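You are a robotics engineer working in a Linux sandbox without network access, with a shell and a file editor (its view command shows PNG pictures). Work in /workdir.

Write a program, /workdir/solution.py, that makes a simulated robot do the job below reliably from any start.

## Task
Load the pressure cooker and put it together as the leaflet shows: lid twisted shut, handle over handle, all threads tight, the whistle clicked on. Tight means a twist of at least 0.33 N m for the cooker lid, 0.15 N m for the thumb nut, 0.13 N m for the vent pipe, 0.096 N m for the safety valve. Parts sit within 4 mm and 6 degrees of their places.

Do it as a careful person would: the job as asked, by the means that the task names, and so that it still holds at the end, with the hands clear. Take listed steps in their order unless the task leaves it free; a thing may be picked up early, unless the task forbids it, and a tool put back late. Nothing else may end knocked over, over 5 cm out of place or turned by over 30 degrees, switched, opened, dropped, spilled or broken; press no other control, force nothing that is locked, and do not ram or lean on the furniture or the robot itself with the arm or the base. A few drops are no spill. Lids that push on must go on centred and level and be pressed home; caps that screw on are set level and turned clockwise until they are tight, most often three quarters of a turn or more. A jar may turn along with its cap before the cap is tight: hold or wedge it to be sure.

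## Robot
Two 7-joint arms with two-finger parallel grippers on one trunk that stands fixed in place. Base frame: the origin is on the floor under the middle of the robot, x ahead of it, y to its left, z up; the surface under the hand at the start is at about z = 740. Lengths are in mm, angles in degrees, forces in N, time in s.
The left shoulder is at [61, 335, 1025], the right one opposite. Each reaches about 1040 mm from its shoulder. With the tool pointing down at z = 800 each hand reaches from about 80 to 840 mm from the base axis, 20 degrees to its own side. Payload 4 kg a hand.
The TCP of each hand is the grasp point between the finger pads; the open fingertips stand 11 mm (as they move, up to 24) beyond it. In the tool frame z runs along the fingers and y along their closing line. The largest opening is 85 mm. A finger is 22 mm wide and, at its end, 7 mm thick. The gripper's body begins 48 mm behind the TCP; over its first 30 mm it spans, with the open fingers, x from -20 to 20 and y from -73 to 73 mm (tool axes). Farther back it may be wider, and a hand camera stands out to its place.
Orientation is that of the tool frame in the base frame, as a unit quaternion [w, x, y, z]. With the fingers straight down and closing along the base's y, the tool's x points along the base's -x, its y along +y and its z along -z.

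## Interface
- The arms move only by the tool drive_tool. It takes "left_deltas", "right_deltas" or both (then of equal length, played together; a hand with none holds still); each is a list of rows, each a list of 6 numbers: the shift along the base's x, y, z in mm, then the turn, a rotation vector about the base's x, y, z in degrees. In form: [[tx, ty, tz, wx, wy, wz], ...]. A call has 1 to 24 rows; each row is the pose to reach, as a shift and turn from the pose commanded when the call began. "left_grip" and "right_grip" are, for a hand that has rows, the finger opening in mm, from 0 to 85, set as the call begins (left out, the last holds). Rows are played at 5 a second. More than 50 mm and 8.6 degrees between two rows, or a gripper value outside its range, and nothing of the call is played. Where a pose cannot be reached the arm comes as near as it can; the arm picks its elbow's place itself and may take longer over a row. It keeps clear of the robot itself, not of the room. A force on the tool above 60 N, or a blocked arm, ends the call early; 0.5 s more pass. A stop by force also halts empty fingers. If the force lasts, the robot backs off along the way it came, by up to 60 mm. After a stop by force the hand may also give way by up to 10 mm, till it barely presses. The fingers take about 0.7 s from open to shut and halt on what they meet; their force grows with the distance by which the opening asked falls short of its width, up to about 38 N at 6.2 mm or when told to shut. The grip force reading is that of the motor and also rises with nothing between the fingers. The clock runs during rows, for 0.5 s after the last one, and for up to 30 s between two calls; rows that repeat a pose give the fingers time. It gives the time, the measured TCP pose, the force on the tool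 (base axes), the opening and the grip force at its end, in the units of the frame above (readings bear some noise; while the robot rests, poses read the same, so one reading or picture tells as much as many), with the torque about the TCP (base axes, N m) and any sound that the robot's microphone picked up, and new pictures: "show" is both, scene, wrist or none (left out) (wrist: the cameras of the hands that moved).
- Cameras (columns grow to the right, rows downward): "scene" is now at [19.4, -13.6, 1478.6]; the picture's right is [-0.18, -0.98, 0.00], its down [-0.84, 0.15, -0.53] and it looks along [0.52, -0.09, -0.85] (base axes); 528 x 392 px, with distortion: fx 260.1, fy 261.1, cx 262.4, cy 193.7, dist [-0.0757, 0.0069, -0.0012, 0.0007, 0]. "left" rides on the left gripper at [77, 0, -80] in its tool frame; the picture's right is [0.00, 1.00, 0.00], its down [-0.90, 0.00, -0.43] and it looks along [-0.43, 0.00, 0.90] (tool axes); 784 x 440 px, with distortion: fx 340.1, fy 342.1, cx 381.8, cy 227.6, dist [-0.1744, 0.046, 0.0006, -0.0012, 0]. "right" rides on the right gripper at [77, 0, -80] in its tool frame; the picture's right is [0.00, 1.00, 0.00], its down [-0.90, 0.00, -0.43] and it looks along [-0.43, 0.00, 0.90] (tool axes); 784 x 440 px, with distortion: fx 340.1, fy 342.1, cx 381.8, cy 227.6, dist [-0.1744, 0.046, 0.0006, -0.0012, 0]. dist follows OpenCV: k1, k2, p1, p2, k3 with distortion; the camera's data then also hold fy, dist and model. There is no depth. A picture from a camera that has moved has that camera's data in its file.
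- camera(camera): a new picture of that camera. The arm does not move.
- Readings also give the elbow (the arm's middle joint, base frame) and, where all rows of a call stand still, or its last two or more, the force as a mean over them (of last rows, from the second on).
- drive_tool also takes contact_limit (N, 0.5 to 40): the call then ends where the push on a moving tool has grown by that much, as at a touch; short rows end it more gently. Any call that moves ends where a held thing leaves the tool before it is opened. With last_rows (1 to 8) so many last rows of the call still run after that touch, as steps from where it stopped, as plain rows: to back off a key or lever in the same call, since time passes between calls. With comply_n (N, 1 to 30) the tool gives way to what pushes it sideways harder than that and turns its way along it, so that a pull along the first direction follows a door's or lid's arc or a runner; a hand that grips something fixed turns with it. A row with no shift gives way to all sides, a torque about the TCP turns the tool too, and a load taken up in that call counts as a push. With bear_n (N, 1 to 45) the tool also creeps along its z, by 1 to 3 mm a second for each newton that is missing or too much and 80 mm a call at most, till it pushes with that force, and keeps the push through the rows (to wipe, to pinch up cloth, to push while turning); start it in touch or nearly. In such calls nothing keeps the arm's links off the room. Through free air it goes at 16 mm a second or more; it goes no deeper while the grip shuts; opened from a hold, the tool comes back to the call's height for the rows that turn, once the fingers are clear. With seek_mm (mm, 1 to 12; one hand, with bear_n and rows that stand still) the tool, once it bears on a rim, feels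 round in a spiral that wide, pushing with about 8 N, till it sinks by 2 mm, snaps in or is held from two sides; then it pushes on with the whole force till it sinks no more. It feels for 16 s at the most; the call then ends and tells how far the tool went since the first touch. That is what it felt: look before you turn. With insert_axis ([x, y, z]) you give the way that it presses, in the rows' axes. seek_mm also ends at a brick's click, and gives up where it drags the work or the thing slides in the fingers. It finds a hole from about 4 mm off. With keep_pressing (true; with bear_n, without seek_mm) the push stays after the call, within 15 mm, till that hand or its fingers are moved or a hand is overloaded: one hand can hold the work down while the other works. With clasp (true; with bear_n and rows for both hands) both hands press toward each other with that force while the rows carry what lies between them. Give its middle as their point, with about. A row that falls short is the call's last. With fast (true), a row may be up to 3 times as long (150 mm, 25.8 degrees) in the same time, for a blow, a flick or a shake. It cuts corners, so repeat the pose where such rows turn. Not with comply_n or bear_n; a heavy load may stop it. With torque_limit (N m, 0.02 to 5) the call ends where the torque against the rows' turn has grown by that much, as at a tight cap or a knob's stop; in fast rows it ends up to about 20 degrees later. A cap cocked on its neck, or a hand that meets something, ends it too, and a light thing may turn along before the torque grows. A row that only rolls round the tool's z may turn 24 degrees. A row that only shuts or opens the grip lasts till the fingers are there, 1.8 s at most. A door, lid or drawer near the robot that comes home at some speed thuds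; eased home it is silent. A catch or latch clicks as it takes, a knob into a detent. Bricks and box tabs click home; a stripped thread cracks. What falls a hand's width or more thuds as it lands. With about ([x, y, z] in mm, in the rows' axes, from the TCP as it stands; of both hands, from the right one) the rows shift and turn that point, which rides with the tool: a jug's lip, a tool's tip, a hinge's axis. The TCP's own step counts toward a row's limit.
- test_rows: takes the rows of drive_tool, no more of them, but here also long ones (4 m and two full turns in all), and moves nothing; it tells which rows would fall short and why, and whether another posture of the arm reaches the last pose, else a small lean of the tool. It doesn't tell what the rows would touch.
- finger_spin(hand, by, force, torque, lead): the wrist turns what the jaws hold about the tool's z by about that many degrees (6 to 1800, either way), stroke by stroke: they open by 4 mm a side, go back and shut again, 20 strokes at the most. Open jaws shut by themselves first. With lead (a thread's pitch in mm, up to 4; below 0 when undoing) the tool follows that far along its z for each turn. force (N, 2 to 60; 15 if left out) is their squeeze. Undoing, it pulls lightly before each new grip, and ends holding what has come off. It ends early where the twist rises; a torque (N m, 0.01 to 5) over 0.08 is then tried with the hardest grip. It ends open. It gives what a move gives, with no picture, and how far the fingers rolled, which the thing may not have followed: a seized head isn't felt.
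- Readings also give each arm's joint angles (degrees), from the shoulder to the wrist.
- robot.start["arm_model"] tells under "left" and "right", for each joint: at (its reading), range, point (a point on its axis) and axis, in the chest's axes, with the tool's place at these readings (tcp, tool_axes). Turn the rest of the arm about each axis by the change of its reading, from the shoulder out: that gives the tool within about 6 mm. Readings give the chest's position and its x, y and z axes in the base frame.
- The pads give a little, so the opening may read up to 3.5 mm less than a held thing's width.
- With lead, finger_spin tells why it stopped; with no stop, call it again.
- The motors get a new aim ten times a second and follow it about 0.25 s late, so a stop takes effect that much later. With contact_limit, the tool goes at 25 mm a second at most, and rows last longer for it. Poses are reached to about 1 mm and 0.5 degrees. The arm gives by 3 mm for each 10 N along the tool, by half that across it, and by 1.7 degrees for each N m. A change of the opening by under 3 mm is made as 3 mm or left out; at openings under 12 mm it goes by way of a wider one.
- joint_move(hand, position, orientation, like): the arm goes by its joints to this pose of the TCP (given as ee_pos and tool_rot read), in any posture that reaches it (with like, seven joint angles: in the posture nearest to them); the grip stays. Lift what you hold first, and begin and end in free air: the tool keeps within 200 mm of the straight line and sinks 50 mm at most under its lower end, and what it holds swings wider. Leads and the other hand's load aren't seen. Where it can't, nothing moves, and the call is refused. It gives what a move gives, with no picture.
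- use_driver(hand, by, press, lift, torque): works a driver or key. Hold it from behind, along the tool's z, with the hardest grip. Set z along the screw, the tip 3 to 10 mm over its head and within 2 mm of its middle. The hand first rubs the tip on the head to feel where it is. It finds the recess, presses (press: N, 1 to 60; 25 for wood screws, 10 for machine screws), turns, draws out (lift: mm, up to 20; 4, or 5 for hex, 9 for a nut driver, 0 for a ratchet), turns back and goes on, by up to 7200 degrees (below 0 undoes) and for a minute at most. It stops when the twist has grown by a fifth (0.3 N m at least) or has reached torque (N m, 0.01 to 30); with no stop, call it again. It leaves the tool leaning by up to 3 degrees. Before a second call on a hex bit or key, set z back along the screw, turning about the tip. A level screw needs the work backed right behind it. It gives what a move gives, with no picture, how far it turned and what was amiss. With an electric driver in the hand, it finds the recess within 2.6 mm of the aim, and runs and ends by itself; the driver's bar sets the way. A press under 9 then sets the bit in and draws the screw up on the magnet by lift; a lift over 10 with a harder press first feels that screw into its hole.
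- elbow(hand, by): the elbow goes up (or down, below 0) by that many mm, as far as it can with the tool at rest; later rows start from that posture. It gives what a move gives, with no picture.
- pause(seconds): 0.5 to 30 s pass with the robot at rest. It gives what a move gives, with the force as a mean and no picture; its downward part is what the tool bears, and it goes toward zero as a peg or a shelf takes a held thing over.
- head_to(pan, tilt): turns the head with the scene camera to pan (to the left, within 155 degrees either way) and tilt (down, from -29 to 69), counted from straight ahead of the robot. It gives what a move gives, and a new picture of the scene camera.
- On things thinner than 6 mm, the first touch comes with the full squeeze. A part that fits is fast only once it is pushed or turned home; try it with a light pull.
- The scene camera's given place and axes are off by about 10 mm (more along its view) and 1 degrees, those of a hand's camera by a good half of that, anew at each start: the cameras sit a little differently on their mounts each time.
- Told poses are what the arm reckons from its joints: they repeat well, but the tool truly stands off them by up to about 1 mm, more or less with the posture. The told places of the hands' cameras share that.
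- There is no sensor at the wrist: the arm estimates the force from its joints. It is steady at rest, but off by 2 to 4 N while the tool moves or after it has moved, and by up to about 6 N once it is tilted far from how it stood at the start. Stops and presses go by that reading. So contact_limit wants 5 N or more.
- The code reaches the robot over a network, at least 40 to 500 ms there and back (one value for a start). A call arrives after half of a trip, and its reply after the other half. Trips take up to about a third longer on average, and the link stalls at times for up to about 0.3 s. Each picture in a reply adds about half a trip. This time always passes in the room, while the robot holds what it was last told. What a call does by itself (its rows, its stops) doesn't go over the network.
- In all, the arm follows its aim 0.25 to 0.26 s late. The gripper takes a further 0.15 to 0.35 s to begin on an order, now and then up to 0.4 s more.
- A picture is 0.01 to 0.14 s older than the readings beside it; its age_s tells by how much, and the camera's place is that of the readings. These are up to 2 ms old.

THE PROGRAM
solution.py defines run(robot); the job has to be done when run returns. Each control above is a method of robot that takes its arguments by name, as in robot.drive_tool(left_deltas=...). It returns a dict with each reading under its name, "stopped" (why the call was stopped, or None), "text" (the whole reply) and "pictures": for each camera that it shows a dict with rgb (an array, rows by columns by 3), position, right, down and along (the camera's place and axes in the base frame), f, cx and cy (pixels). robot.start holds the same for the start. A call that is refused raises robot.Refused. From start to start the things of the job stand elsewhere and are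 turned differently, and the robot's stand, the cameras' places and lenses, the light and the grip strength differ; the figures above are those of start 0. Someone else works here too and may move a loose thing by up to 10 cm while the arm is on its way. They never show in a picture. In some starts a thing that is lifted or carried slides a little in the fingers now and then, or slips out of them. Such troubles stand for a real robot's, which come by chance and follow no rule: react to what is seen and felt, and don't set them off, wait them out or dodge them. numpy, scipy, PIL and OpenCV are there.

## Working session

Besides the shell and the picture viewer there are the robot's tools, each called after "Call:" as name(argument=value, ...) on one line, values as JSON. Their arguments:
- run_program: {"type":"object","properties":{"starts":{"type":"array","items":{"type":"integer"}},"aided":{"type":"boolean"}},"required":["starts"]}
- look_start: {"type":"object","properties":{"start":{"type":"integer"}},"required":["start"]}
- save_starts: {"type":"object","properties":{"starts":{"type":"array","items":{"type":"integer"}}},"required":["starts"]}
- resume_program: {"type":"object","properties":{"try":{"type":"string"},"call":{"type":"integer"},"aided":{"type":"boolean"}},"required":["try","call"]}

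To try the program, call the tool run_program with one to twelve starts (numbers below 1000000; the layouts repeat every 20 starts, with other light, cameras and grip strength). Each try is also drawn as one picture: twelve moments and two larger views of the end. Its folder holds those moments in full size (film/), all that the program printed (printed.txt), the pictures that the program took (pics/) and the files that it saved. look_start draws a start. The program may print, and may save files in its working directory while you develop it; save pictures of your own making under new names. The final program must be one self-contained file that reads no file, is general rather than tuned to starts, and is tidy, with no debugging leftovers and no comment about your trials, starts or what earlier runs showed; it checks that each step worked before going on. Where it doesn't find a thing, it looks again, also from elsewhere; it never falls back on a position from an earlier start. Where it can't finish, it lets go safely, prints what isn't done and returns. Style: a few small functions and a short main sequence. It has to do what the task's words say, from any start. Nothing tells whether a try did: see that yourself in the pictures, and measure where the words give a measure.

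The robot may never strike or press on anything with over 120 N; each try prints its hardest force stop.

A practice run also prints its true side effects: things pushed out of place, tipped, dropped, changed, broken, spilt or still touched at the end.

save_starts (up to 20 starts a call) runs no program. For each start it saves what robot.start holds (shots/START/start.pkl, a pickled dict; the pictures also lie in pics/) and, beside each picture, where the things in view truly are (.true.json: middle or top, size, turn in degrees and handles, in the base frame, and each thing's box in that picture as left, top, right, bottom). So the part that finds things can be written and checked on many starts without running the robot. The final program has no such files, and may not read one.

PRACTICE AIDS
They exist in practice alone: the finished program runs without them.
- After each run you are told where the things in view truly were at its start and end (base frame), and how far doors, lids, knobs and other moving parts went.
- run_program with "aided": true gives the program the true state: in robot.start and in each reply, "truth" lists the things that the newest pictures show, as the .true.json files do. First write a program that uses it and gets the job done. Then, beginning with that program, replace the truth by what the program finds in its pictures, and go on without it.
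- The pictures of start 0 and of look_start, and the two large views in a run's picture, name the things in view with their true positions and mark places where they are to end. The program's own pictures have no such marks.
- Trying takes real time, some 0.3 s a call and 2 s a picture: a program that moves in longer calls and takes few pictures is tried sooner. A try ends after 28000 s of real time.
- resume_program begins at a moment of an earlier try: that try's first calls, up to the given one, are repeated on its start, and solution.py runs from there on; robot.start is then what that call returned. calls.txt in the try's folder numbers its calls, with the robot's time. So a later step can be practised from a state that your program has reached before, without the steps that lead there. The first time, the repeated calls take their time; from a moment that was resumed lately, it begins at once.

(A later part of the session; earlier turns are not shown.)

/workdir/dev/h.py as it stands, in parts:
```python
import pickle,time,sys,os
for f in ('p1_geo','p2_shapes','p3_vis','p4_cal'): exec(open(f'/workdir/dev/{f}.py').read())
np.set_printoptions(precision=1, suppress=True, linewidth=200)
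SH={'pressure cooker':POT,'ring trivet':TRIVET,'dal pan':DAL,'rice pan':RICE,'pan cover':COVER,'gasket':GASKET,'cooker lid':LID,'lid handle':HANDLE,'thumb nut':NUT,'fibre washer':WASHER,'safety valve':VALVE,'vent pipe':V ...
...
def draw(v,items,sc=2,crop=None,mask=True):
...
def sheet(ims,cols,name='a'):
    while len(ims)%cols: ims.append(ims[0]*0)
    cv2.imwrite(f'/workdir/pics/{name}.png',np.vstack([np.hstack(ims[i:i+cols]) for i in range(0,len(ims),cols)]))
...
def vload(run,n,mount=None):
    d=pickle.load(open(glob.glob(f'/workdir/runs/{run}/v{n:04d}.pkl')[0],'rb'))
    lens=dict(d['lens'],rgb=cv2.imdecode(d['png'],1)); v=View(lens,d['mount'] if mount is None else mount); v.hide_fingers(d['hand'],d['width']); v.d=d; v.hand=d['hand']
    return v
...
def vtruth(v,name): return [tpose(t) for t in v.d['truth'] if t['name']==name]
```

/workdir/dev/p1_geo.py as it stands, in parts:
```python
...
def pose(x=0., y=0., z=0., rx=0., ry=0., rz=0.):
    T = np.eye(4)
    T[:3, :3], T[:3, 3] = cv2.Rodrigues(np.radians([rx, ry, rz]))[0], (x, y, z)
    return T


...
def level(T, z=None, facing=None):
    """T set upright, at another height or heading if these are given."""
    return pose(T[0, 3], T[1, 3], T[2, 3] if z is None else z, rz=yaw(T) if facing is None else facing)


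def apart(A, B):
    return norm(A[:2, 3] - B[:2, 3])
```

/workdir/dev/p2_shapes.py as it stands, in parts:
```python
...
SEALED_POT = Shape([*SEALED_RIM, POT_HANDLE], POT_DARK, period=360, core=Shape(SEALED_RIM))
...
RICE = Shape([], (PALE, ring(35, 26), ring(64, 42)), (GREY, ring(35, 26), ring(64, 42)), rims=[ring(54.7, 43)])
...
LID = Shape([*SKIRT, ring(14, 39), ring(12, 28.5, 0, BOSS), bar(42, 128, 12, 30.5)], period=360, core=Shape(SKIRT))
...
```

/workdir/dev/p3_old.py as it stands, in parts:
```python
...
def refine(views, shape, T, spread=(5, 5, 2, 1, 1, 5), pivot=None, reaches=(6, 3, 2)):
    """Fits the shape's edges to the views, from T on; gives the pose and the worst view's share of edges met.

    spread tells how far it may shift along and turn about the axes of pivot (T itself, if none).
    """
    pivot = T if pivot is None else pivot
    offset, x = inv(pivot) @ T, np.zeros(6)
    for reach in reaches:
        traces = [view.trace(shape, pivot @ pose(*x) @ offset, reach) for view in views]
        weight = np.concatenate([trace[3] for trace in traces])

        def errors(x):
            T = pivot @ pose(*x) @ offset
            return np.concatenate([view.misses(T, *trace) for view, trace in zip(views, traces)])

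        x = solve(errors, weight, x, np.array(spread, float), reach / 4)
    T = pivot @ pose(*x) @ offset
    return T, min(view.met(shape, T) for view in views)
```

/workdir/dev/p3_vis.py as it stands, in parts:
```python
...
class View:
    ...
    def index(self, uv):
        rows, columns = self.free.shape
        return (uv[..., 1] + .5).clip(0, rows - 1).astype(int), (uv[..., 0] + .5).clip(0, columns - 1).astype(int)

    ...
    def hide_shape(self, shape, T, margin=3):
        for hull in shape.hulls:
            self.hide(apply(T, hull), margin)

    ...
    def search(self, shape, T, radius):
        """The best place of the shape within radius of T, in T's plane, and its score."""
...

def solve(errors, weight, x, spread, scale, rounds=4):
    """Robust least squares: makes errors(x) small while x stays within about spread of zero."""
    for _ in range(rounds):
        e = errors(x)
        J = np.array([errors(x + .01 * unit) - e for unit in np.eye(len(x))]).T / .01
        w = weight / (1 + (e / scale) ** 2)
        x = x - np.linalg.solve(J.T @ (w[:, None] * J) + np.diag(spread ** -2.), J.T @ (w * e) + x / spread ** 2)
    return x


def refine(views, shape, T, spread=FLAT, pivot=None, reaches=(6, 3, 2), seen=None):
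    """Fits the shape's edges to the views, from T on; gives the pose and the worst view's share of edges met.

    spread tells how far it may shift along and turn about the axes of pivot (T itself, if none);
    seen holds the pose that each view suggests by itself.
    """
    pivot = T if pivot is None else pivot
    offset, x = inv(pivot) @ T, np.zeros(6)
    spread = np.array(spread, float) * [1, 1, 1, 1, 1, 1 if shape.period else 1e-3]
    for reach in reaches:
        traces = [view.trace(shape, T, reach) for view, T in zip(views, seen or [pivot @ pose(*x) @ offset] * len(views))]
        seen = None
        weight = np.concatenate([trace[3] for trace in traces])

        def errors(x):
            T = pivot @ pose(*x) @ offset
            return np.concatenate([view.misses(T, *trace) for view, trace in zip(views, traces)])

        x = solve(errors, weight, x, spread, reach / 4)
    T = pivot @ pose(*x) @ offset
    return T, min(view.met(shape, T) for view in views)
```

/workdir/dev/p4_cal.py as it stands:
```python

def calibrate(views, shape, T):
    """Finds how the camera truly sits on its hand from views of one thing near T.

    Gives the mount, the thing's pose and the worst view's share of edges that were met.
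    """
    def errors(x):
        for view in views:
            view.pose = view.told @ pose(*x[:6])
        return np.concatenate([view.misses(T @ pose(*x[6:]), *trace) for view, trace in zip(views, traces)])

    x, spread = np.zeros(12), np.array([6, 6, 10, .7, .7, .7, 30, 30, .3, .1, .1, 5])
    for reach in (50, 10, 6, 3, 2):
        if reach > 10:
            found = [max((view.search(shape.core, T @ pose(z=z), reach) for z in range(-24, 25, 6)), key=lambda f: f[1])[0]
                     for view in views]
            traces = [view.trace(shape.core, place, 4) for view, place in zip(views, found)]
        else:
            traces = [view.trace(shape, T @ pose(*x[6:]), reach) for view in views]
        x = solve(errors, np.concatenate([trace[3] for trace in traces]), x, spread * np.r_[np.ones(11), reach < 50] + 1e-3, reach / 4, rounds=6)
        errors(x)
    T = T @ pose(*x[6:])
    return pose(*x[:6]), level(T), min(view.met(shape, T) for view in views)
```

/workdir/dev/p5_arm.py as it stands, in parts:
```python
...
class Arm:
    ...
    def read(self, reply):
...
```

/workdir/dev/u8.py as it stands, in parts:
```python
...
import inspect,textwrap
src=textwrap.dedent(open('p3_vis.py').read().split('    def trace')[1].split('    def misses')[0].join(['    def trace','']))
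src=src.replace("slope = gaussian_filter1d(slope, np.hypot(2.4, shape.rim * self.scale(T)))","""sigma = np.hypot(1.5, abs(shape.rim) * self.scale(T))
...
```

Call:
run_program(starts=[0,5,13,18], aided=true)

```text
start 0: the program crashed; ended at 93 s after 45 calls; force stops 0; side effects: none; picture: runs/021_start0/film.png
truly, at the start (base frame, mm): pressure cooker middle [465.0, -88.0, 805.0], turned -88.0 degrees; ring trivet middle [353.0, -303.0, 752.0], turned -91.0 degrees; dal pan middle [512.0, -334.0, 765.0], turned -91.0 degrees; rice pan middle [355.0, -461.0, 765.0], turned -91.0 degrees; pan cover middle [354.0, 150.0, 757.0], turned -86.0 degrees; gasket middle [512.0, -334.0, 755.0], turned -91.0 degrees; lid handle middle [618.0, 110.0, 757.0], turned 104.0 degrees; fibre washer middle [309.0, 351.0, 753.0], turned -86.0 degrees; fibre washer middle [312.0, 299.0, 753.0], turned -86.0 degrees; cooker lid middle [499.0, 274.0, 770.0], turned -176.0 degrees; thumb nut middle [362.0, 351.0, 750.0], turned -86.0 degrees; thumb nut middle [365.0, 299.0, 750.0], turned -86.0 degrees; vent pipe middle [559.0, -494.0, 760.0], turned -91.0 degrees; safety valve middle [331.0, 246.0, 752.0], turned -86.0 degrees; whistle weight middle [484.0, -492.0, 761.0], turned -91.0 degrees; cooker pans tray middle [447.0, -386.0, 746.0], turned -91.0 degrees
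truly, at the end (base frame, mm): pressure cooker middle [465.0, -88.0, 805.0], turned -88.0 degrees; ring trivet middle [348.0, -333.0, 752.0], turned -91.0 degrees; dal pan middle [512.0, -334.0, 765.0], turned -91.0 degrees; rice pan middle [355.0, -461.0, 765.0], turned -91.0 degrees; pan cover middle [354.0, 150.0, 757.0], turned -86.0 degrees; gasket middle [512.0, -334.0, 755.0], turned -91.0 degrees; lid handle middle [618.0, 110.0, 757.0], turned 104.0 degrees; fibre washer middle [309.0, 351.0, 753.0], turned -86.0 degrees; fibre washer middle [312.0, 299.0, 753.0], turned -86.0 degrees; cooker lid middle [499.0, 274.0, 770.0], turned -176.0 degrees; thumb nut middle [362.0, 351.0, 750.0], turned -86.0 degrees; thumb nut middle [365.0, 299.0, 750.0], turned -86.0 degrees; vent pipe middle [559.0, -494.0, 760.0], turned -91.0 degrees; safety valve middle [331.0, 246.0, 752.0], turned -86.0 degrees; whistle weight middle [484.0, -492.0, 761.0], turned -91.0 degrees; cooker pans tray middle [447.0, -386.0, 746.0], turned -91.0 degrees
the trivet was not gripped
Traceback (most recent call last):
  File "solution.py", line 970, in run
    G['r'] = Spy(robot); _run(G['r']); log('clock', G['r'].clock)
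                         ~~~~^^^^^^^^
  File "solution.py", line 868, in run
    fit(right, trivet, things, load, pot, 4, 21)
    ~~~^^^^^^^^^^^^^^^^^^^^^^^^^^^^^^^^^^^^^^^^^
  File "solution.py", line 958, in fit
    log(f'== {part.name} #{G["r"].n} t{G["r"].clock:.0f}'); _fit(arm, part, *a)
                                                            ~~~~^^^^^^^^^^^^^^^
  File "solution.py", line 810, in fit
    locate(arm, base, [])
    ~~~~~~^^^^^^^^^^^^^^^
  File "solution.py", line 542, in locate
    survey(arm, [part], things)
    ~~~~~~^^^^^^^^^^^^^^^^^^^^^
  File "solution.py", line 525, in survey
    for place in lookouts(arm, things[0]):
                               ~~~~~~^^^
IndexError: list index out of range

start 5: the program crashed; ended at 282 s after 184 calls; force stops 0; side effects: none; picture: runs/021_start5/film.png
truly, at the start (base frame, mm): pressure cooker middle [484.0, 4.0, 805.0], turned -90.0 degrees; ring trivet middle [337.0, -226.0, 752.0], turned -91.0 degrees; dal pan middle [497.0, -255.0, 765.0], turned -91.0 degrees; rice pan middle [341.0, -384.0, 765.0], turned -91.0 degrees; pan cover middle [350.0, 221.0, 757.0], turned -93.0 degrees; gasket middle [497.0, -255.0, 755.0], turned -91.0 degrees; lid handle middle [501.0, 175.0, 758.0], turned -93.0 degrees; fibre washer middle [328.0, 425.0, 753.0], turned -93.0 degrees; fibre washer middle [325.0, 373.0, 753.0], turned -93.0 degrees; cooker lid middle [508.0, 327.0, 770.0], turned 177.0 degrees; thumb nut middle [380.0, 419.0, 750.0], turned -93.0 degrees; thumb nut middle [378.0, 367.0, 750.0], turned -93.0 degrees; vent pipe middle [546.0, -414.0, 760.0], turned -91.0 degrees; safety valve middle [302.0, 328.0, 752.0], turned 176.0 degrees; whistle weight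 middle [471.0, -413.0, 761.0], turned -91.0 degrees; cooker lid tray middle [447.0, 298.0, 746.0], turned -93.0 degrees
truly, at the end (base frame, mm): pressure cooker middle [484.0, 4.0, 805.0], turned -90.0 degrees; rice pan middle [433.0, 1.0, 815.0], turned -48.0 degrees; pan cover middle [432.0, 1.0, 845.0], turned -120.0 degrees; gasket middle [430.0, 4.0, 868.0], turned -93.0 degrees; lid handle middle [501.0, 175.0, 758.0], turned -93.0 degrees; fibre washer middle [328.0, 425.0, 753.0], turned -93.0 degrees; fibre washer middle [325.0, 373.0, 753.0], turned -93.0 degrees; cooker lid middle [508.0, 328.0, 770.0], turned 177.0 degrees; thumb nut middle [380.0, 419.0, 750.0], turned -93.0 degrees; thumb nut middle [378.0, 367.0, 750.0], turned -93.0 degrees; vent pipe middle [546.0, -414.0, 760.0], turned -91.0 degrees; safety valve middle [302.0, 328.0, 752.0], turned 176.0 degrees; whistle weight middle [471.0, -413.0, 761.0], turned -91.0 degrees; cooker lid tray middle [447.0, 298.0, 746.0], turned -93.0 degrees; cooker pans tray middle [432.0, -307.0, 746.0], turned -91.0 degrees
the pot is not where it was
Traceback (most recent call last):
  File "solution.py", line 970, in run
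    G['r'] = Spy(robot); _run(G['r']); log('clock', G['r'].clock)
                         ~~~~^^^^^^^^
  File "solution.py", line 876, in run
    fit(left, lid, things, set_lid, pot)
    ~~~^^^^^^^^^^^^^^^^^^^^^^^^^^^^^^^^^
  File "solution.py", line 958, in fit
    log(f'== {part.name} #{G["r"].n} t{G["r"].clock:.0f}'); _fit(arm, part, *a)
                                                            ~~~~^^^^^^^^^^^^^^^
  File "solution.py", line 810, in fit
    locate(arm, base, [])
    ~~~~~~^^^^^^^^^^^^^^^
  File "solution.py", line 542, in locate
    survey(arm, [part], things)
    ~~~~~~^^^^^^^^^^^^^^^^^^^^^
  File "solution.py", line 525, in survey
    for place in lookouts(arm, things[0]):
                               ~~~~~~^^^
IndexError: list index out of range

start 13: the program crashed; ended at 119 s after 63 calls; force stops 0; side effects: none; picture: runs/021_start13/film.png
truly, at the start (base frame, mm): pressure cooker middle [523.0, 11.0, 805.0], turned -100.0 degrees; ring trivet middle [437.0, -203.0, 752.0], turned -86.0 degrees; dal pan middle [598.0, -220.0, 765.0], turned -86.0 degrees; rice pan middle [453.0, -361.0, 765.0], turned -86.0 degrees; pan cover middle [440.0, 298.0, 757.0], turned -88.0 degrees; gasket middle [598.0, -220.0, 755.0], turned -86.0 degrees; lid handle middle [594.0, 265.0, 758.0], turned -88.0 degrees; fibre washer middle [402.0, 500.0, 753.0], turned -88.0 degrees; fibre washer middle [404.0, 448.0, 753.0], turned -88.0 degrees; cooker lid middle [590.0, 417.0, 770.0], turned -178.0 degrees; thumb nut middle [455.0, 499.0, 750.0], turned -88.0 degrees; thumb nut middle [457.0, 447.0, 750.0], turned -88.0 degrees; vent pipe middle [660.0, -374.0, 760.0], turned -86.0 degrees; safety valve middle [431.0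, 387.0, 752.0], turned -71.0 degrees; whistle weight middle [585.0, -379.0, 761.0], turned -86.0 degrees; cooker lid tray middle [530.0, 383.0, 746.0], turned -88.0 degrees
truly, at the end (base frame, mm): pressure cooker middle [523.0, 11.0, 805.0], turned -100.0 degrees; ring trivet middle [437.0, -203.0, 752.0], turned -86.0 degrees; dal pan middle [598.0, -220.0, 765.0], turned -86.0 degrees; rice pan middle [453.0, -361.0, 765.0], turned -86.0 degrees; pan cover middle [440.0, 298.0, 757.0], turned -88.0 degrees; gasket middle [598.0, -220.0, 755.0], turned -86.0 degrees; lid handle middle [594.0, 265.0, 758.0], turned -88.0 degrees; fibre washer middle [402.0, 500.0, 753.0], turned -88.0 degrees; fibre washer middle [404.0, 448.0, 753.0], turned -88.0 degrees; cooker lid middle [590.0, 417.0, 770.0], turned -178.0 degrees; thumb nut middle [455.0, 499.0, 750.0], turned -88.0 degrees; thumb nut middle [457.0, 447.0, 750.0], turned -88.0 degrees; vent pipe middle [660.0, -374.0, 760.0], turned -86.0 degrees; safety valve middle [431.0, 387.0, 752.0], turned -71.0 degrees; whistle weight middle [585.0, -379.0, 761.0], turned -86.0 degrees; cooker pans tray middle [538.0, -277.0, 746.0], turned -86.0 degrees
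the trivet met nothing to stand on
Traceback (most recent call last):
  File "solution.py", line 970, in run
    G['r'] = Spy(robot); _run(G['r']); log('clock', G['r'].clock)
                         ~~~~^^^^^^^^
  File "solution.py", line 868, in run
    fit(right, trivet, things, load, pot, 4, 21)
    ~~~^^^^^^^^^^^^^^^^^^^^^^^^^^^^^^^^^^^^^^^^^
  File "solution.py", line 958, in fit
    log(f'== {part.name} #{G["r"].n} t{G["r"].clock:.0f}'); _fit(arm, part, *a)
                                                            ~~~~^^^^^^^^^^^^^^^
  File "solution.py", line 810, in fit
    locate(arm, base, [])
    ~~~~~~^^^^^^^^^^^^^^^
  File "solution.py", line 542, in locate
    survey(arm, [part], things)
    ~~~~~~^^^^^^^^^^^^^^^^^^^^^
  File "solution.py", line 525, in survey
    for place in lookouts(arm, things[0]):
                               ~~~~~~^^^
IndexError: list index out of range

start 18: the program crashed; ended at 221 s after 140 calls; force stops 0; side effects: none; picture: runs/021_start18/film.png
truly, at the start (base frame, mm): pressure cooker middle [524.0, -8.0, 805.0], turned -77.0 degrees; ring trivet middle [431.0, -227.0, 752.0], turned -91.0 degrees; dal pan middle [591.0, -257.0, 765.0], turned -91.0 degrees; rice pan middle [435.0, -385.0, 765.0], turned -91.0 degrees; pan cover middle [471.0, 238.0, 757.0], turned -82.0 degrees; gasket middle [591.0, -257.0, 755.0], turned -91.0 degrees; lid handle middle [653.0, 176.0, 746.0], turned -83.0 degrees; fibre washer middle [411.0, 434.0, 753.0], turned -82.0 degrees; fibre washer middle [418.0, 383.0, 753.0], turned -82.0 degrees; cooker lid middle [607.0, 372.0, 770.0], turned -172.0 degrees; thumb nut middle [464.0, 439.0, 750.0], turned -82.0 degrees; thumb nut middle [471.0,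 387.0, 750.0], turned -82.0 degrees; vent pipe middle [639.0, -416.0, 760.0], turned -91.0 degrees; safety valve middle [377.0, 310.0, 748.0], turned 70.0 degrees; whistle weight middle [564.0, -415.0, 761.0], turned -91.0 degrees; cooker pans tray middle [526.0, -309.0, 746.0], turned -91.0 degrees
truly, at the end (base frame, mm): pressure cooker middle [524.0, -8.0, 805.0], turned -77.0 degrees; rice pan middle [473.0, -23.0, 815.0], turned -53.0 degrees; pan cover middle [473.0, -24.0, 845.0], turned -108.0 degrees; gasket middle [591.0, -257.0, 755.0], turned -91.0 degrees; lid handle middle [653.0, 176.0, 746.0], turned -83.0 degrees; fibre washer middle [411.0, 434.0, 753.0], turned -82.0 degrees; fibre washer middle [418.0, 383.0, 753.0], turned -82.0 degrees; cooker lid middle [607.0, 372.0, 770.0], turned -172.0 degrees; thumb nut middle [464.0, 439.0, 750.0], turned -82.0 degrees; thumb nut middle [471.0, 387.0, 750.0], turned -82.0 degrees; vent pipe middle [639.0, -416.0, 760.0], turned -91.0 degrees; safety valve middle [377.0, 310.0, 748.0], turned 70.0 degrees; whistle weight middle [564.0, -415.0, 761.0], turned -91.0 degrees; cooker pans tray middle [526.0, -309.0, 746.0], turned -91.0 degrees
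the cover does not sit right
Traceback (most recent call last):
  File "solution.py", line 970, in run
    G['r'] = Spy(robot); _run(G['r']); log('clock', G['r'].clock)
                         ~~~~^^^^^^^^
  File "solution.py", line 872, in run
    fit(left, cover, things, lay, pot, 92)
    ~~~^^^^^^^^^^^^^^^^^^^^^^^^^^^^^^^^^^^
  File "solution.py", line 958, in fit
    log(f'== {part.name} #{G["r"].n} t{G["r"].clock:.0f}'); _fit(arm, part, *a)
                                                            ~~~~^^^^^^^^^^^^^^^
  File "solution.py", line 810, in fit
    locate(arm, base, [])
    ~~~~~~^^^^^^^^^^^^^^^
  File "solution.py", line 542, in locate
    survey(arm, [part], things)
    ~~~~~~^^^^^^^^^^^^^^^^^^^^^
  File "solution.py", line 525, in survey
    for place in lookouts(arm, things[0]):
                               ~~~~~~^^^
IndexError: list index out of range
```

```bash
cd /workdir/runs; for s in 5 18 13 0; do echo "#### $s"; cat 021_start$s/dev.txt | cut -c1-170; done
```

```text
#### 5
cal left [ 2.1 -4.1  2.2] [0.48, 0.54, 0.07] [431.1 4.5 740.0] y-0.2 t0.0 err [0.6 0.5 0. ] -0.2
cal right [-4.1 -6.3 -4.7] [-0.14, -0.36, 0.85] [430.7 4.4 740.0] y-0.4 t0.0 err [0.2 0.4 0. ] -0.4
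  spot 34 rice pan 340 None
== trivet #36 t71
  measure [38, 40] [337.9 -225.4 744.0] y-1.0 t0.0 err [0.9 0.6 0. ] -0.0 met [np.float64(1.0), np.float64(0.87)]
  picked #46 w 3.5 held [-0.0 53.5 -29.2] y135.0 t0.0 yaw -136 j7 2
  #48 held [-0.9 53.2 -28.5] y135.4 t1.3 | [421.9 -44.5 910.3] y-2.2 t1.3 err [0.9 0.5 1.3] -0.2
  track [48] [430.6 4.2 740.0] y-0.6 t0.0 err [0.1 0.2 0. ] -0.6 met [np.float64(0.98)]
  #50 held [-0.7 53.0 -28.3] y135.4 t1.1 | [430.6 4.4 879.4] y-2.0 t0.6 err [0.6 1.4 0.4] -0.0 tt2
  track [48, 50] [430.6 4.1 740.0] y-0.6 t0.0 err [0.1 0.1 0. ] -0.6 met [np.float64(0.98), np.float64(0.98)]
  lower #56 True [433.2 2.0 761.7] y-2.1 t20.7 [ 1.6 -0.4  2.4]
  track [61] [430.6 4.3 740.0] y-0.5 t0.0 err [0.1 0.3 0. ] -0.5 met [np.float64(1.0)]
  inspect [1.1 -0.3 0.6] y-2.8 t2.0 | [431.6 4.0 744.6] y-3.3 t2.0 err [ 0.6 -0.   0.6] -0.3
== dal pan #61 t105
  measure [63, 65] [497.2 -255.0 744.0] y-0.0 t0.0 err [0.2 0.  0. ] met [np.float64(1.0), np.float64(0.98)]
  picked #71 w 4.3 held [0.0 53.5 -52.9] y165.0 t0.0 yaw -165 j7 -7
  #73 held [0.0 53.2 -53.4] y165.0 t0.8 | [421.6 -44.9 908.4] y27.6 t0.6 err [0.6 0.1 0.4] tt1
  track [73] [430.5 4.0 740.0] y-0.5 t0.0 err [0. 0. 0.] -0.5 met [np.float64(0.97)]
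  #75 held [-0.1 53.2 -53.1] y165.0 t0.6 | [431.1 4.1 879.5] y27.7 t0.6 err [1.1 1.1 0.5] tt2
  track [73, 75] [430.6 4.0 740.0] y-0.5 t0.0 err [0.1 0.  0. ] -0.5 met [np.float64(0.97), np.float64(0.97)]
  lower #81 True [432.7 2.9 767.3] y27.8 t13.2 [0.3 2.3 2.7]
  track [89] [430.4 4.2 740.0] y-0.4 t0.0 err [-0.1  0.2  0. ] -0.4 met [np.float64(1.0)]
  inspect [2.2 -1.1 -0.7] y0.0 t0.4 | [432.7 3.2 755.4] y-0.4 t0.4 err [-0.3  0.2 -0.6]
== rice pan #89 t142
  measure [91, 93] [341.2 -383.4 744.0] y-0.0 t0.0 err [ 0.2  0.6 -0. ] met [np.float64(1.0), np.float64(0.9)]
  picked #98 w 4.3 held [-0.0 53.5 -53.5] y-180.0 t0.0 yaw 180 j7 -1
  #100 held [-0.8 53.1 -54.5] y180.0 t0.4 | [423.7 -44.9 907.2] y42.3 t0.8 err [ 0.7  1.1 -0.8] tt1
  track [100] [430.5 4.0 740.0] y-0.5 t0.0 err [ 0. -0.  0.] -0.5 met [np.float64(0.97)]
  #102 held [-1.4 53.1 -54.8] y-180.0 t0.7 | [433.2 3.0 878.7] y42.3 t0.6 err [ 1.2  1.  -1.3] tt1
  track [100, 102] [430.6 4.0 740.0] y-0.6 t0.0 err [ 0.1 -0.   0. ] -0.6 met [np.float64(0.97), np.float64(0.97)]
  lower #108 True [433.3 3.6 794.1] y42.3 t2.0 [ 0.2 -1.9  0.5]
  track [113] [430.3 4.0 740.0] y-0.5 t0.0 err [-0.2 -0.   0. ] -0.5 met [np.float64(1.0)]
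  inspect [2.5 -2.7 -1.1] y0.0 t0.3 | [432.7 1.3 793.0] y-0.5 t0.3 err [-0.3  0.3 -1. ]
== cover #115 t180
  measure [117, 119] [350.1 221.4 744.0] y-0.0 t0.0 err [0.1 0.4 0. ] met [np.float64(0.91), np.float64(0.94)]
  picked #125 w 21.5 held [0.0 -0.0 -35.8] y-165.0 t0.0 yaw 165 j7 -4
  #127 held [0.5 -0.0 -35.4] y-165.0 t0.4 | [382.7 5.7 910.5] y-26.9 t0.1 err [-0.3  0.7  1.5]
  track [127] [431.1 4.4 740.0] y-0.0 t0.0 err [0.6 0.4 0. ] -0.0 met [np.float64(0.99)]
  #129 held [0.6 -0.7 -35.2] y-165.0 t0.4 | [433.6 1.8 879.7] y-26.9 t0.4 err [0.6 0.8 1.7]
  track [127, 129] [431.0 4.4 740.0] y0.0 t0.0 err [0.5 0.4 0. ] 0.0 met [np.float64(0.99), np.float64(1.0)]
  lower #133 True [432.9 1.7 832.9] y-26.9 t0.2 [-0.3  2.3  0.8]
  track [137] [430.9 4.6 740.0] y-0.1 t0.0 err [0.4 0.6 0. ] -0.1 met [np.float64(1.0)]
  inspect [1.9 -3.1 0.6] y-0.0 t1.1 | [432.8 1.4 832.6] y-0.1 t1.1 err [0.8 0.4 0.6]
== gasket #139 t214
  measure [141, 143] [497.0 -255.0 752.0] y0.0 t0.0 err [ 0. -0.  0.] met [np.float64(0.97), np.float64(0.98)]
  picked #149 w 8.7 held [0.0 82.6 -24.6] y135.0 t0.0 yaw -135 j7 11
  #151 held [-0.2 82.0 -24.4] y135.0 t0.7 | [421.9 -44.5 911.4] y-2.3 t0.5 err [-0.1  0.5  1.4]
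  track [151] [430.5 4.0 740.0] y-0.5 t0.0 err [-0. -0.  0.] -0.5 met [np.float64(0.97)]
  #153 held [0.0 82.4 -23.9] y135.0 t0.6 | [431.0 4.3 881.4] y-2.3 t0.3 err [-0.   0.3  0.4] tt1
  track [151, 153] [430.5 3.9 740.0] y-0.5 t0.0 err [ 0.  -0.1  0. ] -0.5 met [np.float64(0.97), np.float64(0.66)]
  lower #157 True [430.7 4.4 871.3] y-2.3 t0.3 [0.8 0.5 3. ]
  track [161] [430.2 4.3 740.0] y-0.5 t0.0 err [-0.3  0.3  0. ] -0.5 met [np.float64(0.73)]
  inspect [-0.3 0.5 1.7] y-0.0 t1.2 | [429.8 4.7 866.7] y-0.5 t1.2 err [-0.2  0.7  1.7]
== lid #163 t247
  measure [165, 167] [509.3 346.0 744.0] y-92.9 t0.0 err [0.4 1.  0. ] 0.1 met [np.float64(0.87), np.float64(0.87)]
  picked #173 w 28.7 held [0.0 -0.0 -51.2] y135.0 t0.0 yaw 132 j7 39
  #176 held [-0.0 0.3 -50.3] y135.0 t0.2 | [296.1 -37.7 893.1] y45.4 t0.2 err [0.6 0.3 1.1] -0.6
  track [176] [432.6 4.3 740.0] y-1.5 t0.0 err [2.1 0.3 0. ] -1.5 met [np.float64(0.52)]
  #178 held [-0.1 -0.2 -50.3] y135.0 t0.3 | [432.6 4.0 882.1] y44.1 t0.3 err [0.5 0.5 1.1] 0.1
  !track #178: the pot is not where it was
#### 18
cal left [2.9 3.5 4.7] [-0.36, 0.03, -0.16] [472.2 -18.9 740.0] y12.8 t0.0 err [0.3 1.1 0. ] -0.2
cal right [-0.8  4.7  4.8] [0.39, 0.43, 0.46] [471.4 -19.9 740.0] y12.6 t0.0 err [-0.4  0.2  0. ] -0.4
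  spot 34 rice pan 340 None
  spot 36 rice pan 340 None
== trivet #38 t76
  measure [40, 42] [431.7 -227.4 744.0] y-1.0 t0.0 err [ 0.7 -0.4  0. ] 0.0 met [np.float64(1.0), np.float64(0.78)]
  picked #48 w 3.6 held [0.0 53.5 -29.3] y45.0 t0.0 yaw -46 j7 103
  #50 held [0.1 52.9 -30.3] y45.2 t0.2 | [457.1 -67.3 907.8] y-97.2 t0.2 err [-0.9 -0.3 -1.2] -0.2
  track [50] [471.0 -19.9 740.0] y25.9 t0.0 err [-0.8  0.1  0. ] 12.9 met [np.float64(0.94)]
  #52 held [-0.1 52.9 -29.9] y44.9 t0.2 | [470.4 -19.9 879.6] y-97.6 t0.1 err [-0.6  0.1 -0.4] -0.6
  track [50, 52] [471.1 -20.0 740.0] y25.6 t0.0 err [-0.8  0.   0. ] 12.6 met [np.float64(0.92), np.float64(0.87)]
  lower #58 True [473.0 -21.3 759.6] y-97.3 t20.7 [-1.4  2.4  1.5]
  track [63] [471.2 -20.0 740.0] y27.2 t0.0 err [-0.7  0.1  0. ] 14.2 met [np.float64(0.98)]
  inspect [0.2 -0.9 0.2] y-34.1 t1.0 | [471.8 -20.7 744.3] y-7.0 t1.0 err [-0.2 -0.7  0.3] 0.0
== dal pan #63 t113
  measure [65, 67] [591.0 -256.9 744.0] y-0.0 t0.0 err [0.  0.1 0. ] met [np.float64(1.0), np.float64(0.98)]
  picked #73 w 4.4 held [0.0 53.5 -53.4] y165.0 t0.0 yaw -165 j7 -2
  #75 held [0.2 53.6 -52.8] y165.0 t0.2 | [458.1 -70.3 909.8] y22.2 t0.4 err [ 0.1 -0.3  0.8] tt1
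  track [75] [471.3 -20.1 740.0] y23.9 t0.0 err [-0.6 -0.   0. ] 10.9 met [np.float64(0.98)]
  #77 held [-0.1 52.9 -52.6] y165.0 t0.6 | [472.3 -21.5 879.5] y22.2 t0.7 err [0.3 0.5 0.5] tt1
  track [75, 77] [471.3 -20.0 740.0] y23.3 t0.0 err [-0.5  0.1  0. ] 10.3 met [np.float64(0.94), np.float64(0.91)]
  lower #82 True [472.8 -21.2 768.5] y22.3 t12.9 [ 0.   0.1 -1.3]
  track [90] [471.2 -19.9 740.0] y24.7 t0.0 err [-0.6  0.2  0. ] 11.7 met [np.float64(0.96)]
  inspect [0.4 -2.2 -0.3] y0.0 t0.6 | [472.5 -21.7 755.7] y24.7 t0.7 err [ 0.5  0.3 -0.3]
== rice pan #90 t152
  measure [92, 94] [435.1 -385.3 744.0] y0.0 t0.0 err [ 0.1 -0.3 -0. ] met [np.float64(1.0), np.float64(0.81)]
  picked #100 w 4.4 held [-0.0 53.5 -53.4] y-180.0 t0.0 yaw 180 j7 -1
  #102 held [-0.8 53.0 -55.0] y180.0 t0.3 | [458.7 -69.2 908.2] y37.3 t0.7 err [-0.3  0.8 -0.8] tt1
  track [102] [471.1 -19.8 740.0] y26.1 t0.0 err [-0.7  0.2  0. ] 13.1 met [np.float64(1.0)]
  #104 held [-0.8 53.0 -55.0] y180.0 t0.3 | [471.9 -21.8 879.2] y37.4 t0.3 err [-0.1  0.2 -1.8] tt1
  track [102, 104] [471.2 -19.8 740.0] y26.8 t0.0 err [-0.7  0.2  0. ] 13.8 met [np.float64(0.99), np.float64(0.91)]
  lower #110 True [472.4 -21.5 793.5] y37.4 t2.0 [-0.3  1.  -1.3]
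  track [115] [471.2 -19.8 740.0] y27.1 t0.0 err [-0.7  0.2  0. ] 14.1 met [np.float64(0.96)]
  inspect [-0.2 -3.9 -0.8] y0.0 t0.2 | [472.8 -23.4 793.3] y27.1 t0.2 err [-0.2 -0.4 -0.7]
== cover #117 t192
  measure [119, 121] [471.1 238.7 744.0] y0.0 t0.0 err [0.1 0.7 0. ] met [np.float64(0.96), np.float64(0.93)]
  picked #127 w 21.6 held [0.0 -0.0 -35.8] y-165.0 t0.0 yaw 165 j7 21
  #129 held [0.2 -0.6 -34.8] y-165.0 t0.3 | [422.8 -19.0 910.6] y-25.9 t0.3 err [-0.2  1.   1.6]
  track [129] [472.0 -18.7 740.0] y25.7 t0.0 err [0.1 1.3 0. ] 12.7 met [np.float64(0.72)]
  #131 held [0.3 -0.3 -34.5] y-165.0 t0.2 | [473.0 -21.7 879.4] y-25.9 t0.3 err [-0.   0.3  1.4]
  track [129, 131] [471.9 -18.9 740.0] y26.0 t0.0 err [-0.   1.2  0. ] 13.0 met [np.float64(0.72), np.float64(0.73)]
  lower #135 True [473.5 -23.4 833.2] y-25.9 t0.3 [-0.8 -0.2  0.4]
  track [139] [471.8 -18.8 740.0] y25.6 t0.0 err [-0.   1.3  0. ] 12.6 met [np.float64(0.8)]
  !inspect #139: the cover does not sit right
#### 13
cal left [ 5.5 -2.3  2.4] [0.03, -0.85, -0.4] [469.9 19.5 740.0] y-9.9 t0.0 err [-0.5 -0.8  0. ] 0.1
cal right [ 3.  -2.4  2.8] [-0.37, 0.54, 0.45] [469.9 19.6 740.0] y-9.8 t0.0 err [-0.4 -0.7  0. ] 0.2
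  spot 35 rice pan 340 None
  spot 37 rice pan 340 None
== trivet #39 t78
  measure [41, 43] [437.0 -203.1 744.0] y3.7 t0.0 err [ 0.  -0.1 -0. ] -0.3 met [np.float64(1.0), np.float64(0.97)]
  picked #48 w 3.5 held [-0.0 53.5 -30.0] y-135.0 t0.0 yaw 139 j7 -55
  #50 held [0.0 52.1 -31.1] y-134.7 t0.4 | [458.6 -28.7 908.8] y85.9 t0.3 err [-0.4  0.3 -0.2] -0.1
  track [50] [469.8 20.3 740.0] y-10.1 t0.0 err [-0.5 -0.   0. ] -0.1 met [np.float64(0.99)]
  #52 held [-0.7 52.1 -30.4] y-135.0 t0.4 | [470.5 20.4 881.0] y86.0 t0.3 err [-0.5  0.4  0. ] -0.0
  track [50, 52] [469.8 20.2 740.0] y-10.1 t0.0 err [-0.6 -0.1  0. ] -0.1 met [np.float64(0.99), np.float64(0.74)]
  lower #58 False [471.1 18.8 759.1] y86.0 t20.7 [-2.9  2.3  4. ]
#### 0
cal left [-3.6 -0.2  3.3] [0.1, -0.37, 0.16] [412.0 -90.2 740.0] y2.0 t0.0 err [ 0.4 -0.4  0. ] -0.0
cal right [-0.3 -3.7 -3.2] [-0.5, 0.14, -0.55] [412.6 -90.3 740.0] y2.0 t0.0 err [ 1.  -0.4  0. ] -0.0
== trivet #34 t72
  measure [36, 38] [354.5 -303.3 744.0] y-1.6 t0.0 err [ 1.5 -0.3 -0. ] -0.6 met [np.float64(1.0), np.float64(0.93)]
  !pick #44: the trivet was not gripped
```

```bash
cd /workdir/dev; python3 - <<'E'
s=open('p3_vis.py').read()
i=s.index('def solve'); j=s.index('def refine')
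s=s[:i]+'''def solve(errors, weight, x, spread, scale):
    """One robust least squares step: makes errors(x) small while x stays within about spread of zero."""
    e, step = errors(x), 0 * x
    J = np.array([errors(x + .01 * unit) - errors(x - .01 * unit) for unit in np.eye(len(x))]).T / .02
    for _ in range(8):
        w = weight / (1 + ((e + J @ step) / scale) ** 2)
        step = -np.linalg.solve(J.T @ (w[:, None] * J) + np.diag(spread ** -2.), J.T @ (w * e) + x / spread ** 2)
    return x + step


'''+s[j:]
s=s.replace("    spread = np.array(spread, float) * [1, 1, 1, 1, 1, 1 if shape.period else 1e-3]\n","").replace("x = solve(errors, weight, x, spread, reach / 4)","x = solve(errors, weight, x, np.array(spread, float), reach / 4)")
open('p3_vis.py','w').write(s)
s=open('p4_cal.py').read()
s=s.replace("x, spread * np.r_[np.ones(11), reach < 50] + 1e-3, reach / 4, rounds=6)","x, spread, reach / 4)")
open('p4_cal.py','w').write(s)
s=open('h.py').read()
s=s.replace("'p4_cal')","'p4_cal','p6_find')")
open('h.py','w').write(s)
E
cat > u7.py <<'E'
from h import *
ims=[]
for s,ns in ((13,(35,37)),(18,(34,36))):
  for n in ns:
    v=vload(f'021_start{s}',n); P=vtruth(v,'rice pan')[0]
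    T,sc=v.search(RICE,P,100); Q,met=refine([v],RICE,T); print(s,n,apart(T,P),sc,apart(Q,P),met)
    if s==13: ims.append(draw(v,[(RICE,Q)],1))
for n in (176,178):
    v=vload('021_start5',n); v.hide_shape(LID,v.hand@v.d['held'],5); ims.append(draw(v,[(SEALED_POT,pose(430.5,4,740))],1))
sheet(ims,2)
E
python3 u7.py
```

```text
13 35 1.1275247958523595 0.9430274971684406 2.549618705153468 0.4852941176470588
13 37 0.9164103884178078 0.9247017686690642 0.5062016500073319 0.9558823529411765
18 34 2.673303743964672 0.9275071947255444 1.6758415528770803 0.5147058823529411
18 36 1.6707794588155487 0.8607869630001476 0.2304877807349971 0.9411764705882353
```

View /workdir/pics/a.png

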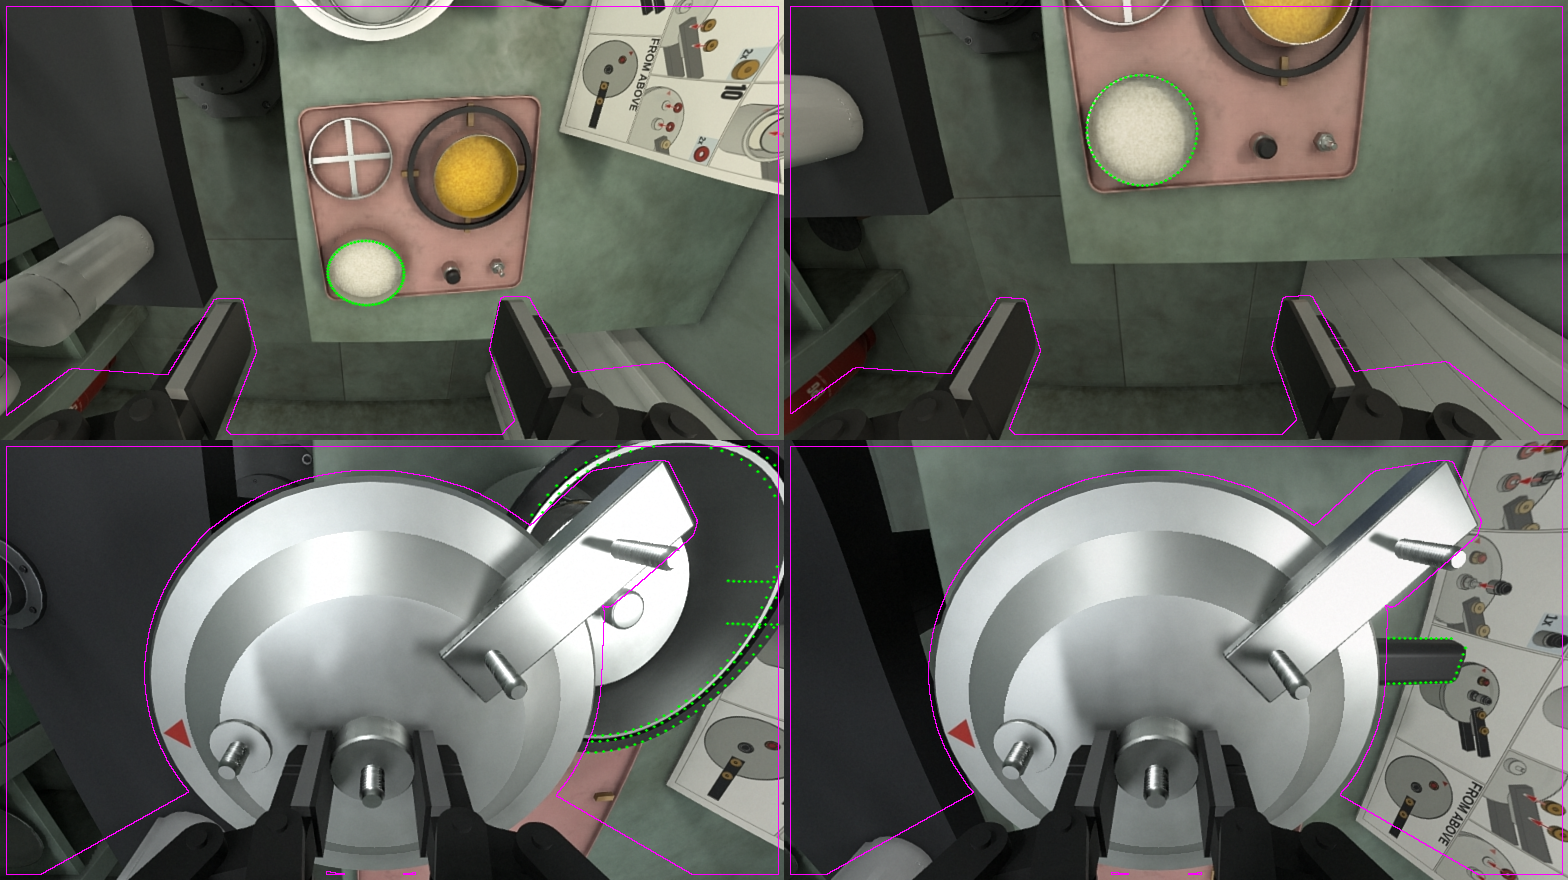

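```bash
cd /workdir/dev; cat > u7.py <<'E'
from h import *
for s,ns in ((13,(35,37)),(18,(34,36)),(5,(34,36))):
  for n in ns:
    v=vload(f'021_start{s}',n); P=vtruth(v,'rice pan')[0]
    T,sc=v.search(RICE,level(v.hand,744)@pose(60),340); Q,met=refine([v],RICE,T); print(s,n,apart(T,P),sc,apart(Q,P),met)
    for name in ('whistle weight','vent pipe'):
        T,sc=v.search(SH[name],level(v.hand,744)@pose(60),340); print('   ',name,apart(T,vtruth(v,name)[0]),apart(T,P),sc)
E
python3 u7.py
```

```text
13 35 0.44954156745206897 0.9424380167311869 2.487910884846626 0.4852941176470588
    whistle weight 2.9331705328857427 133.0051426018144 0.9472619963561761
    vent pipe 2.4520315884774275 205.47691239271094 0.571451998633045
13 37 0.640956377551111 0.9175026783422613 0.5088687254721946 0.9705882352941176
    whistle weight 1.905132364308443 132.16478175429978 0.9981189834722433
    vent pipe 71.02086966384715 138.1322369664592 0.6241243847922597
18 34 1.8200632128574055 0.92873534743214 1.5694122366101335 0.5147058823529411
    whistle weight 0.6435771339347195 132.6842727517893 0.9516645969241437
    vent pipe 1.7795484310184642 207.02259810366218 0.5375191138733081
18 36 1.5952603523583655 0.870516520062304 0.23056938475271324 0.9558823529411765
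    whistle weight 0.675112700371473 132.3901602068722 0.9961964023854026
    vent pipe 69.3025849696934 139.30233909780378 0.45395309324354194
5 34 1.6350810543527694 0.949617769986048 0.8495929920378245 0.5
    whistle weight 1.2800872986253675 133.26310538932938 0.9453187868620475
    vent pipe 0.6882302615675072 206.51172006809216 0.6321003717129318
5 36 2.46340296026522 0.9452287113757718 0.5163817223856321 1.0
    whistle weight 0.9940877710312239 133.83933516789537 0.9956860533373273
    vent pipe 74.31266895459007 135.21459392185915 0.6614188690488902
```

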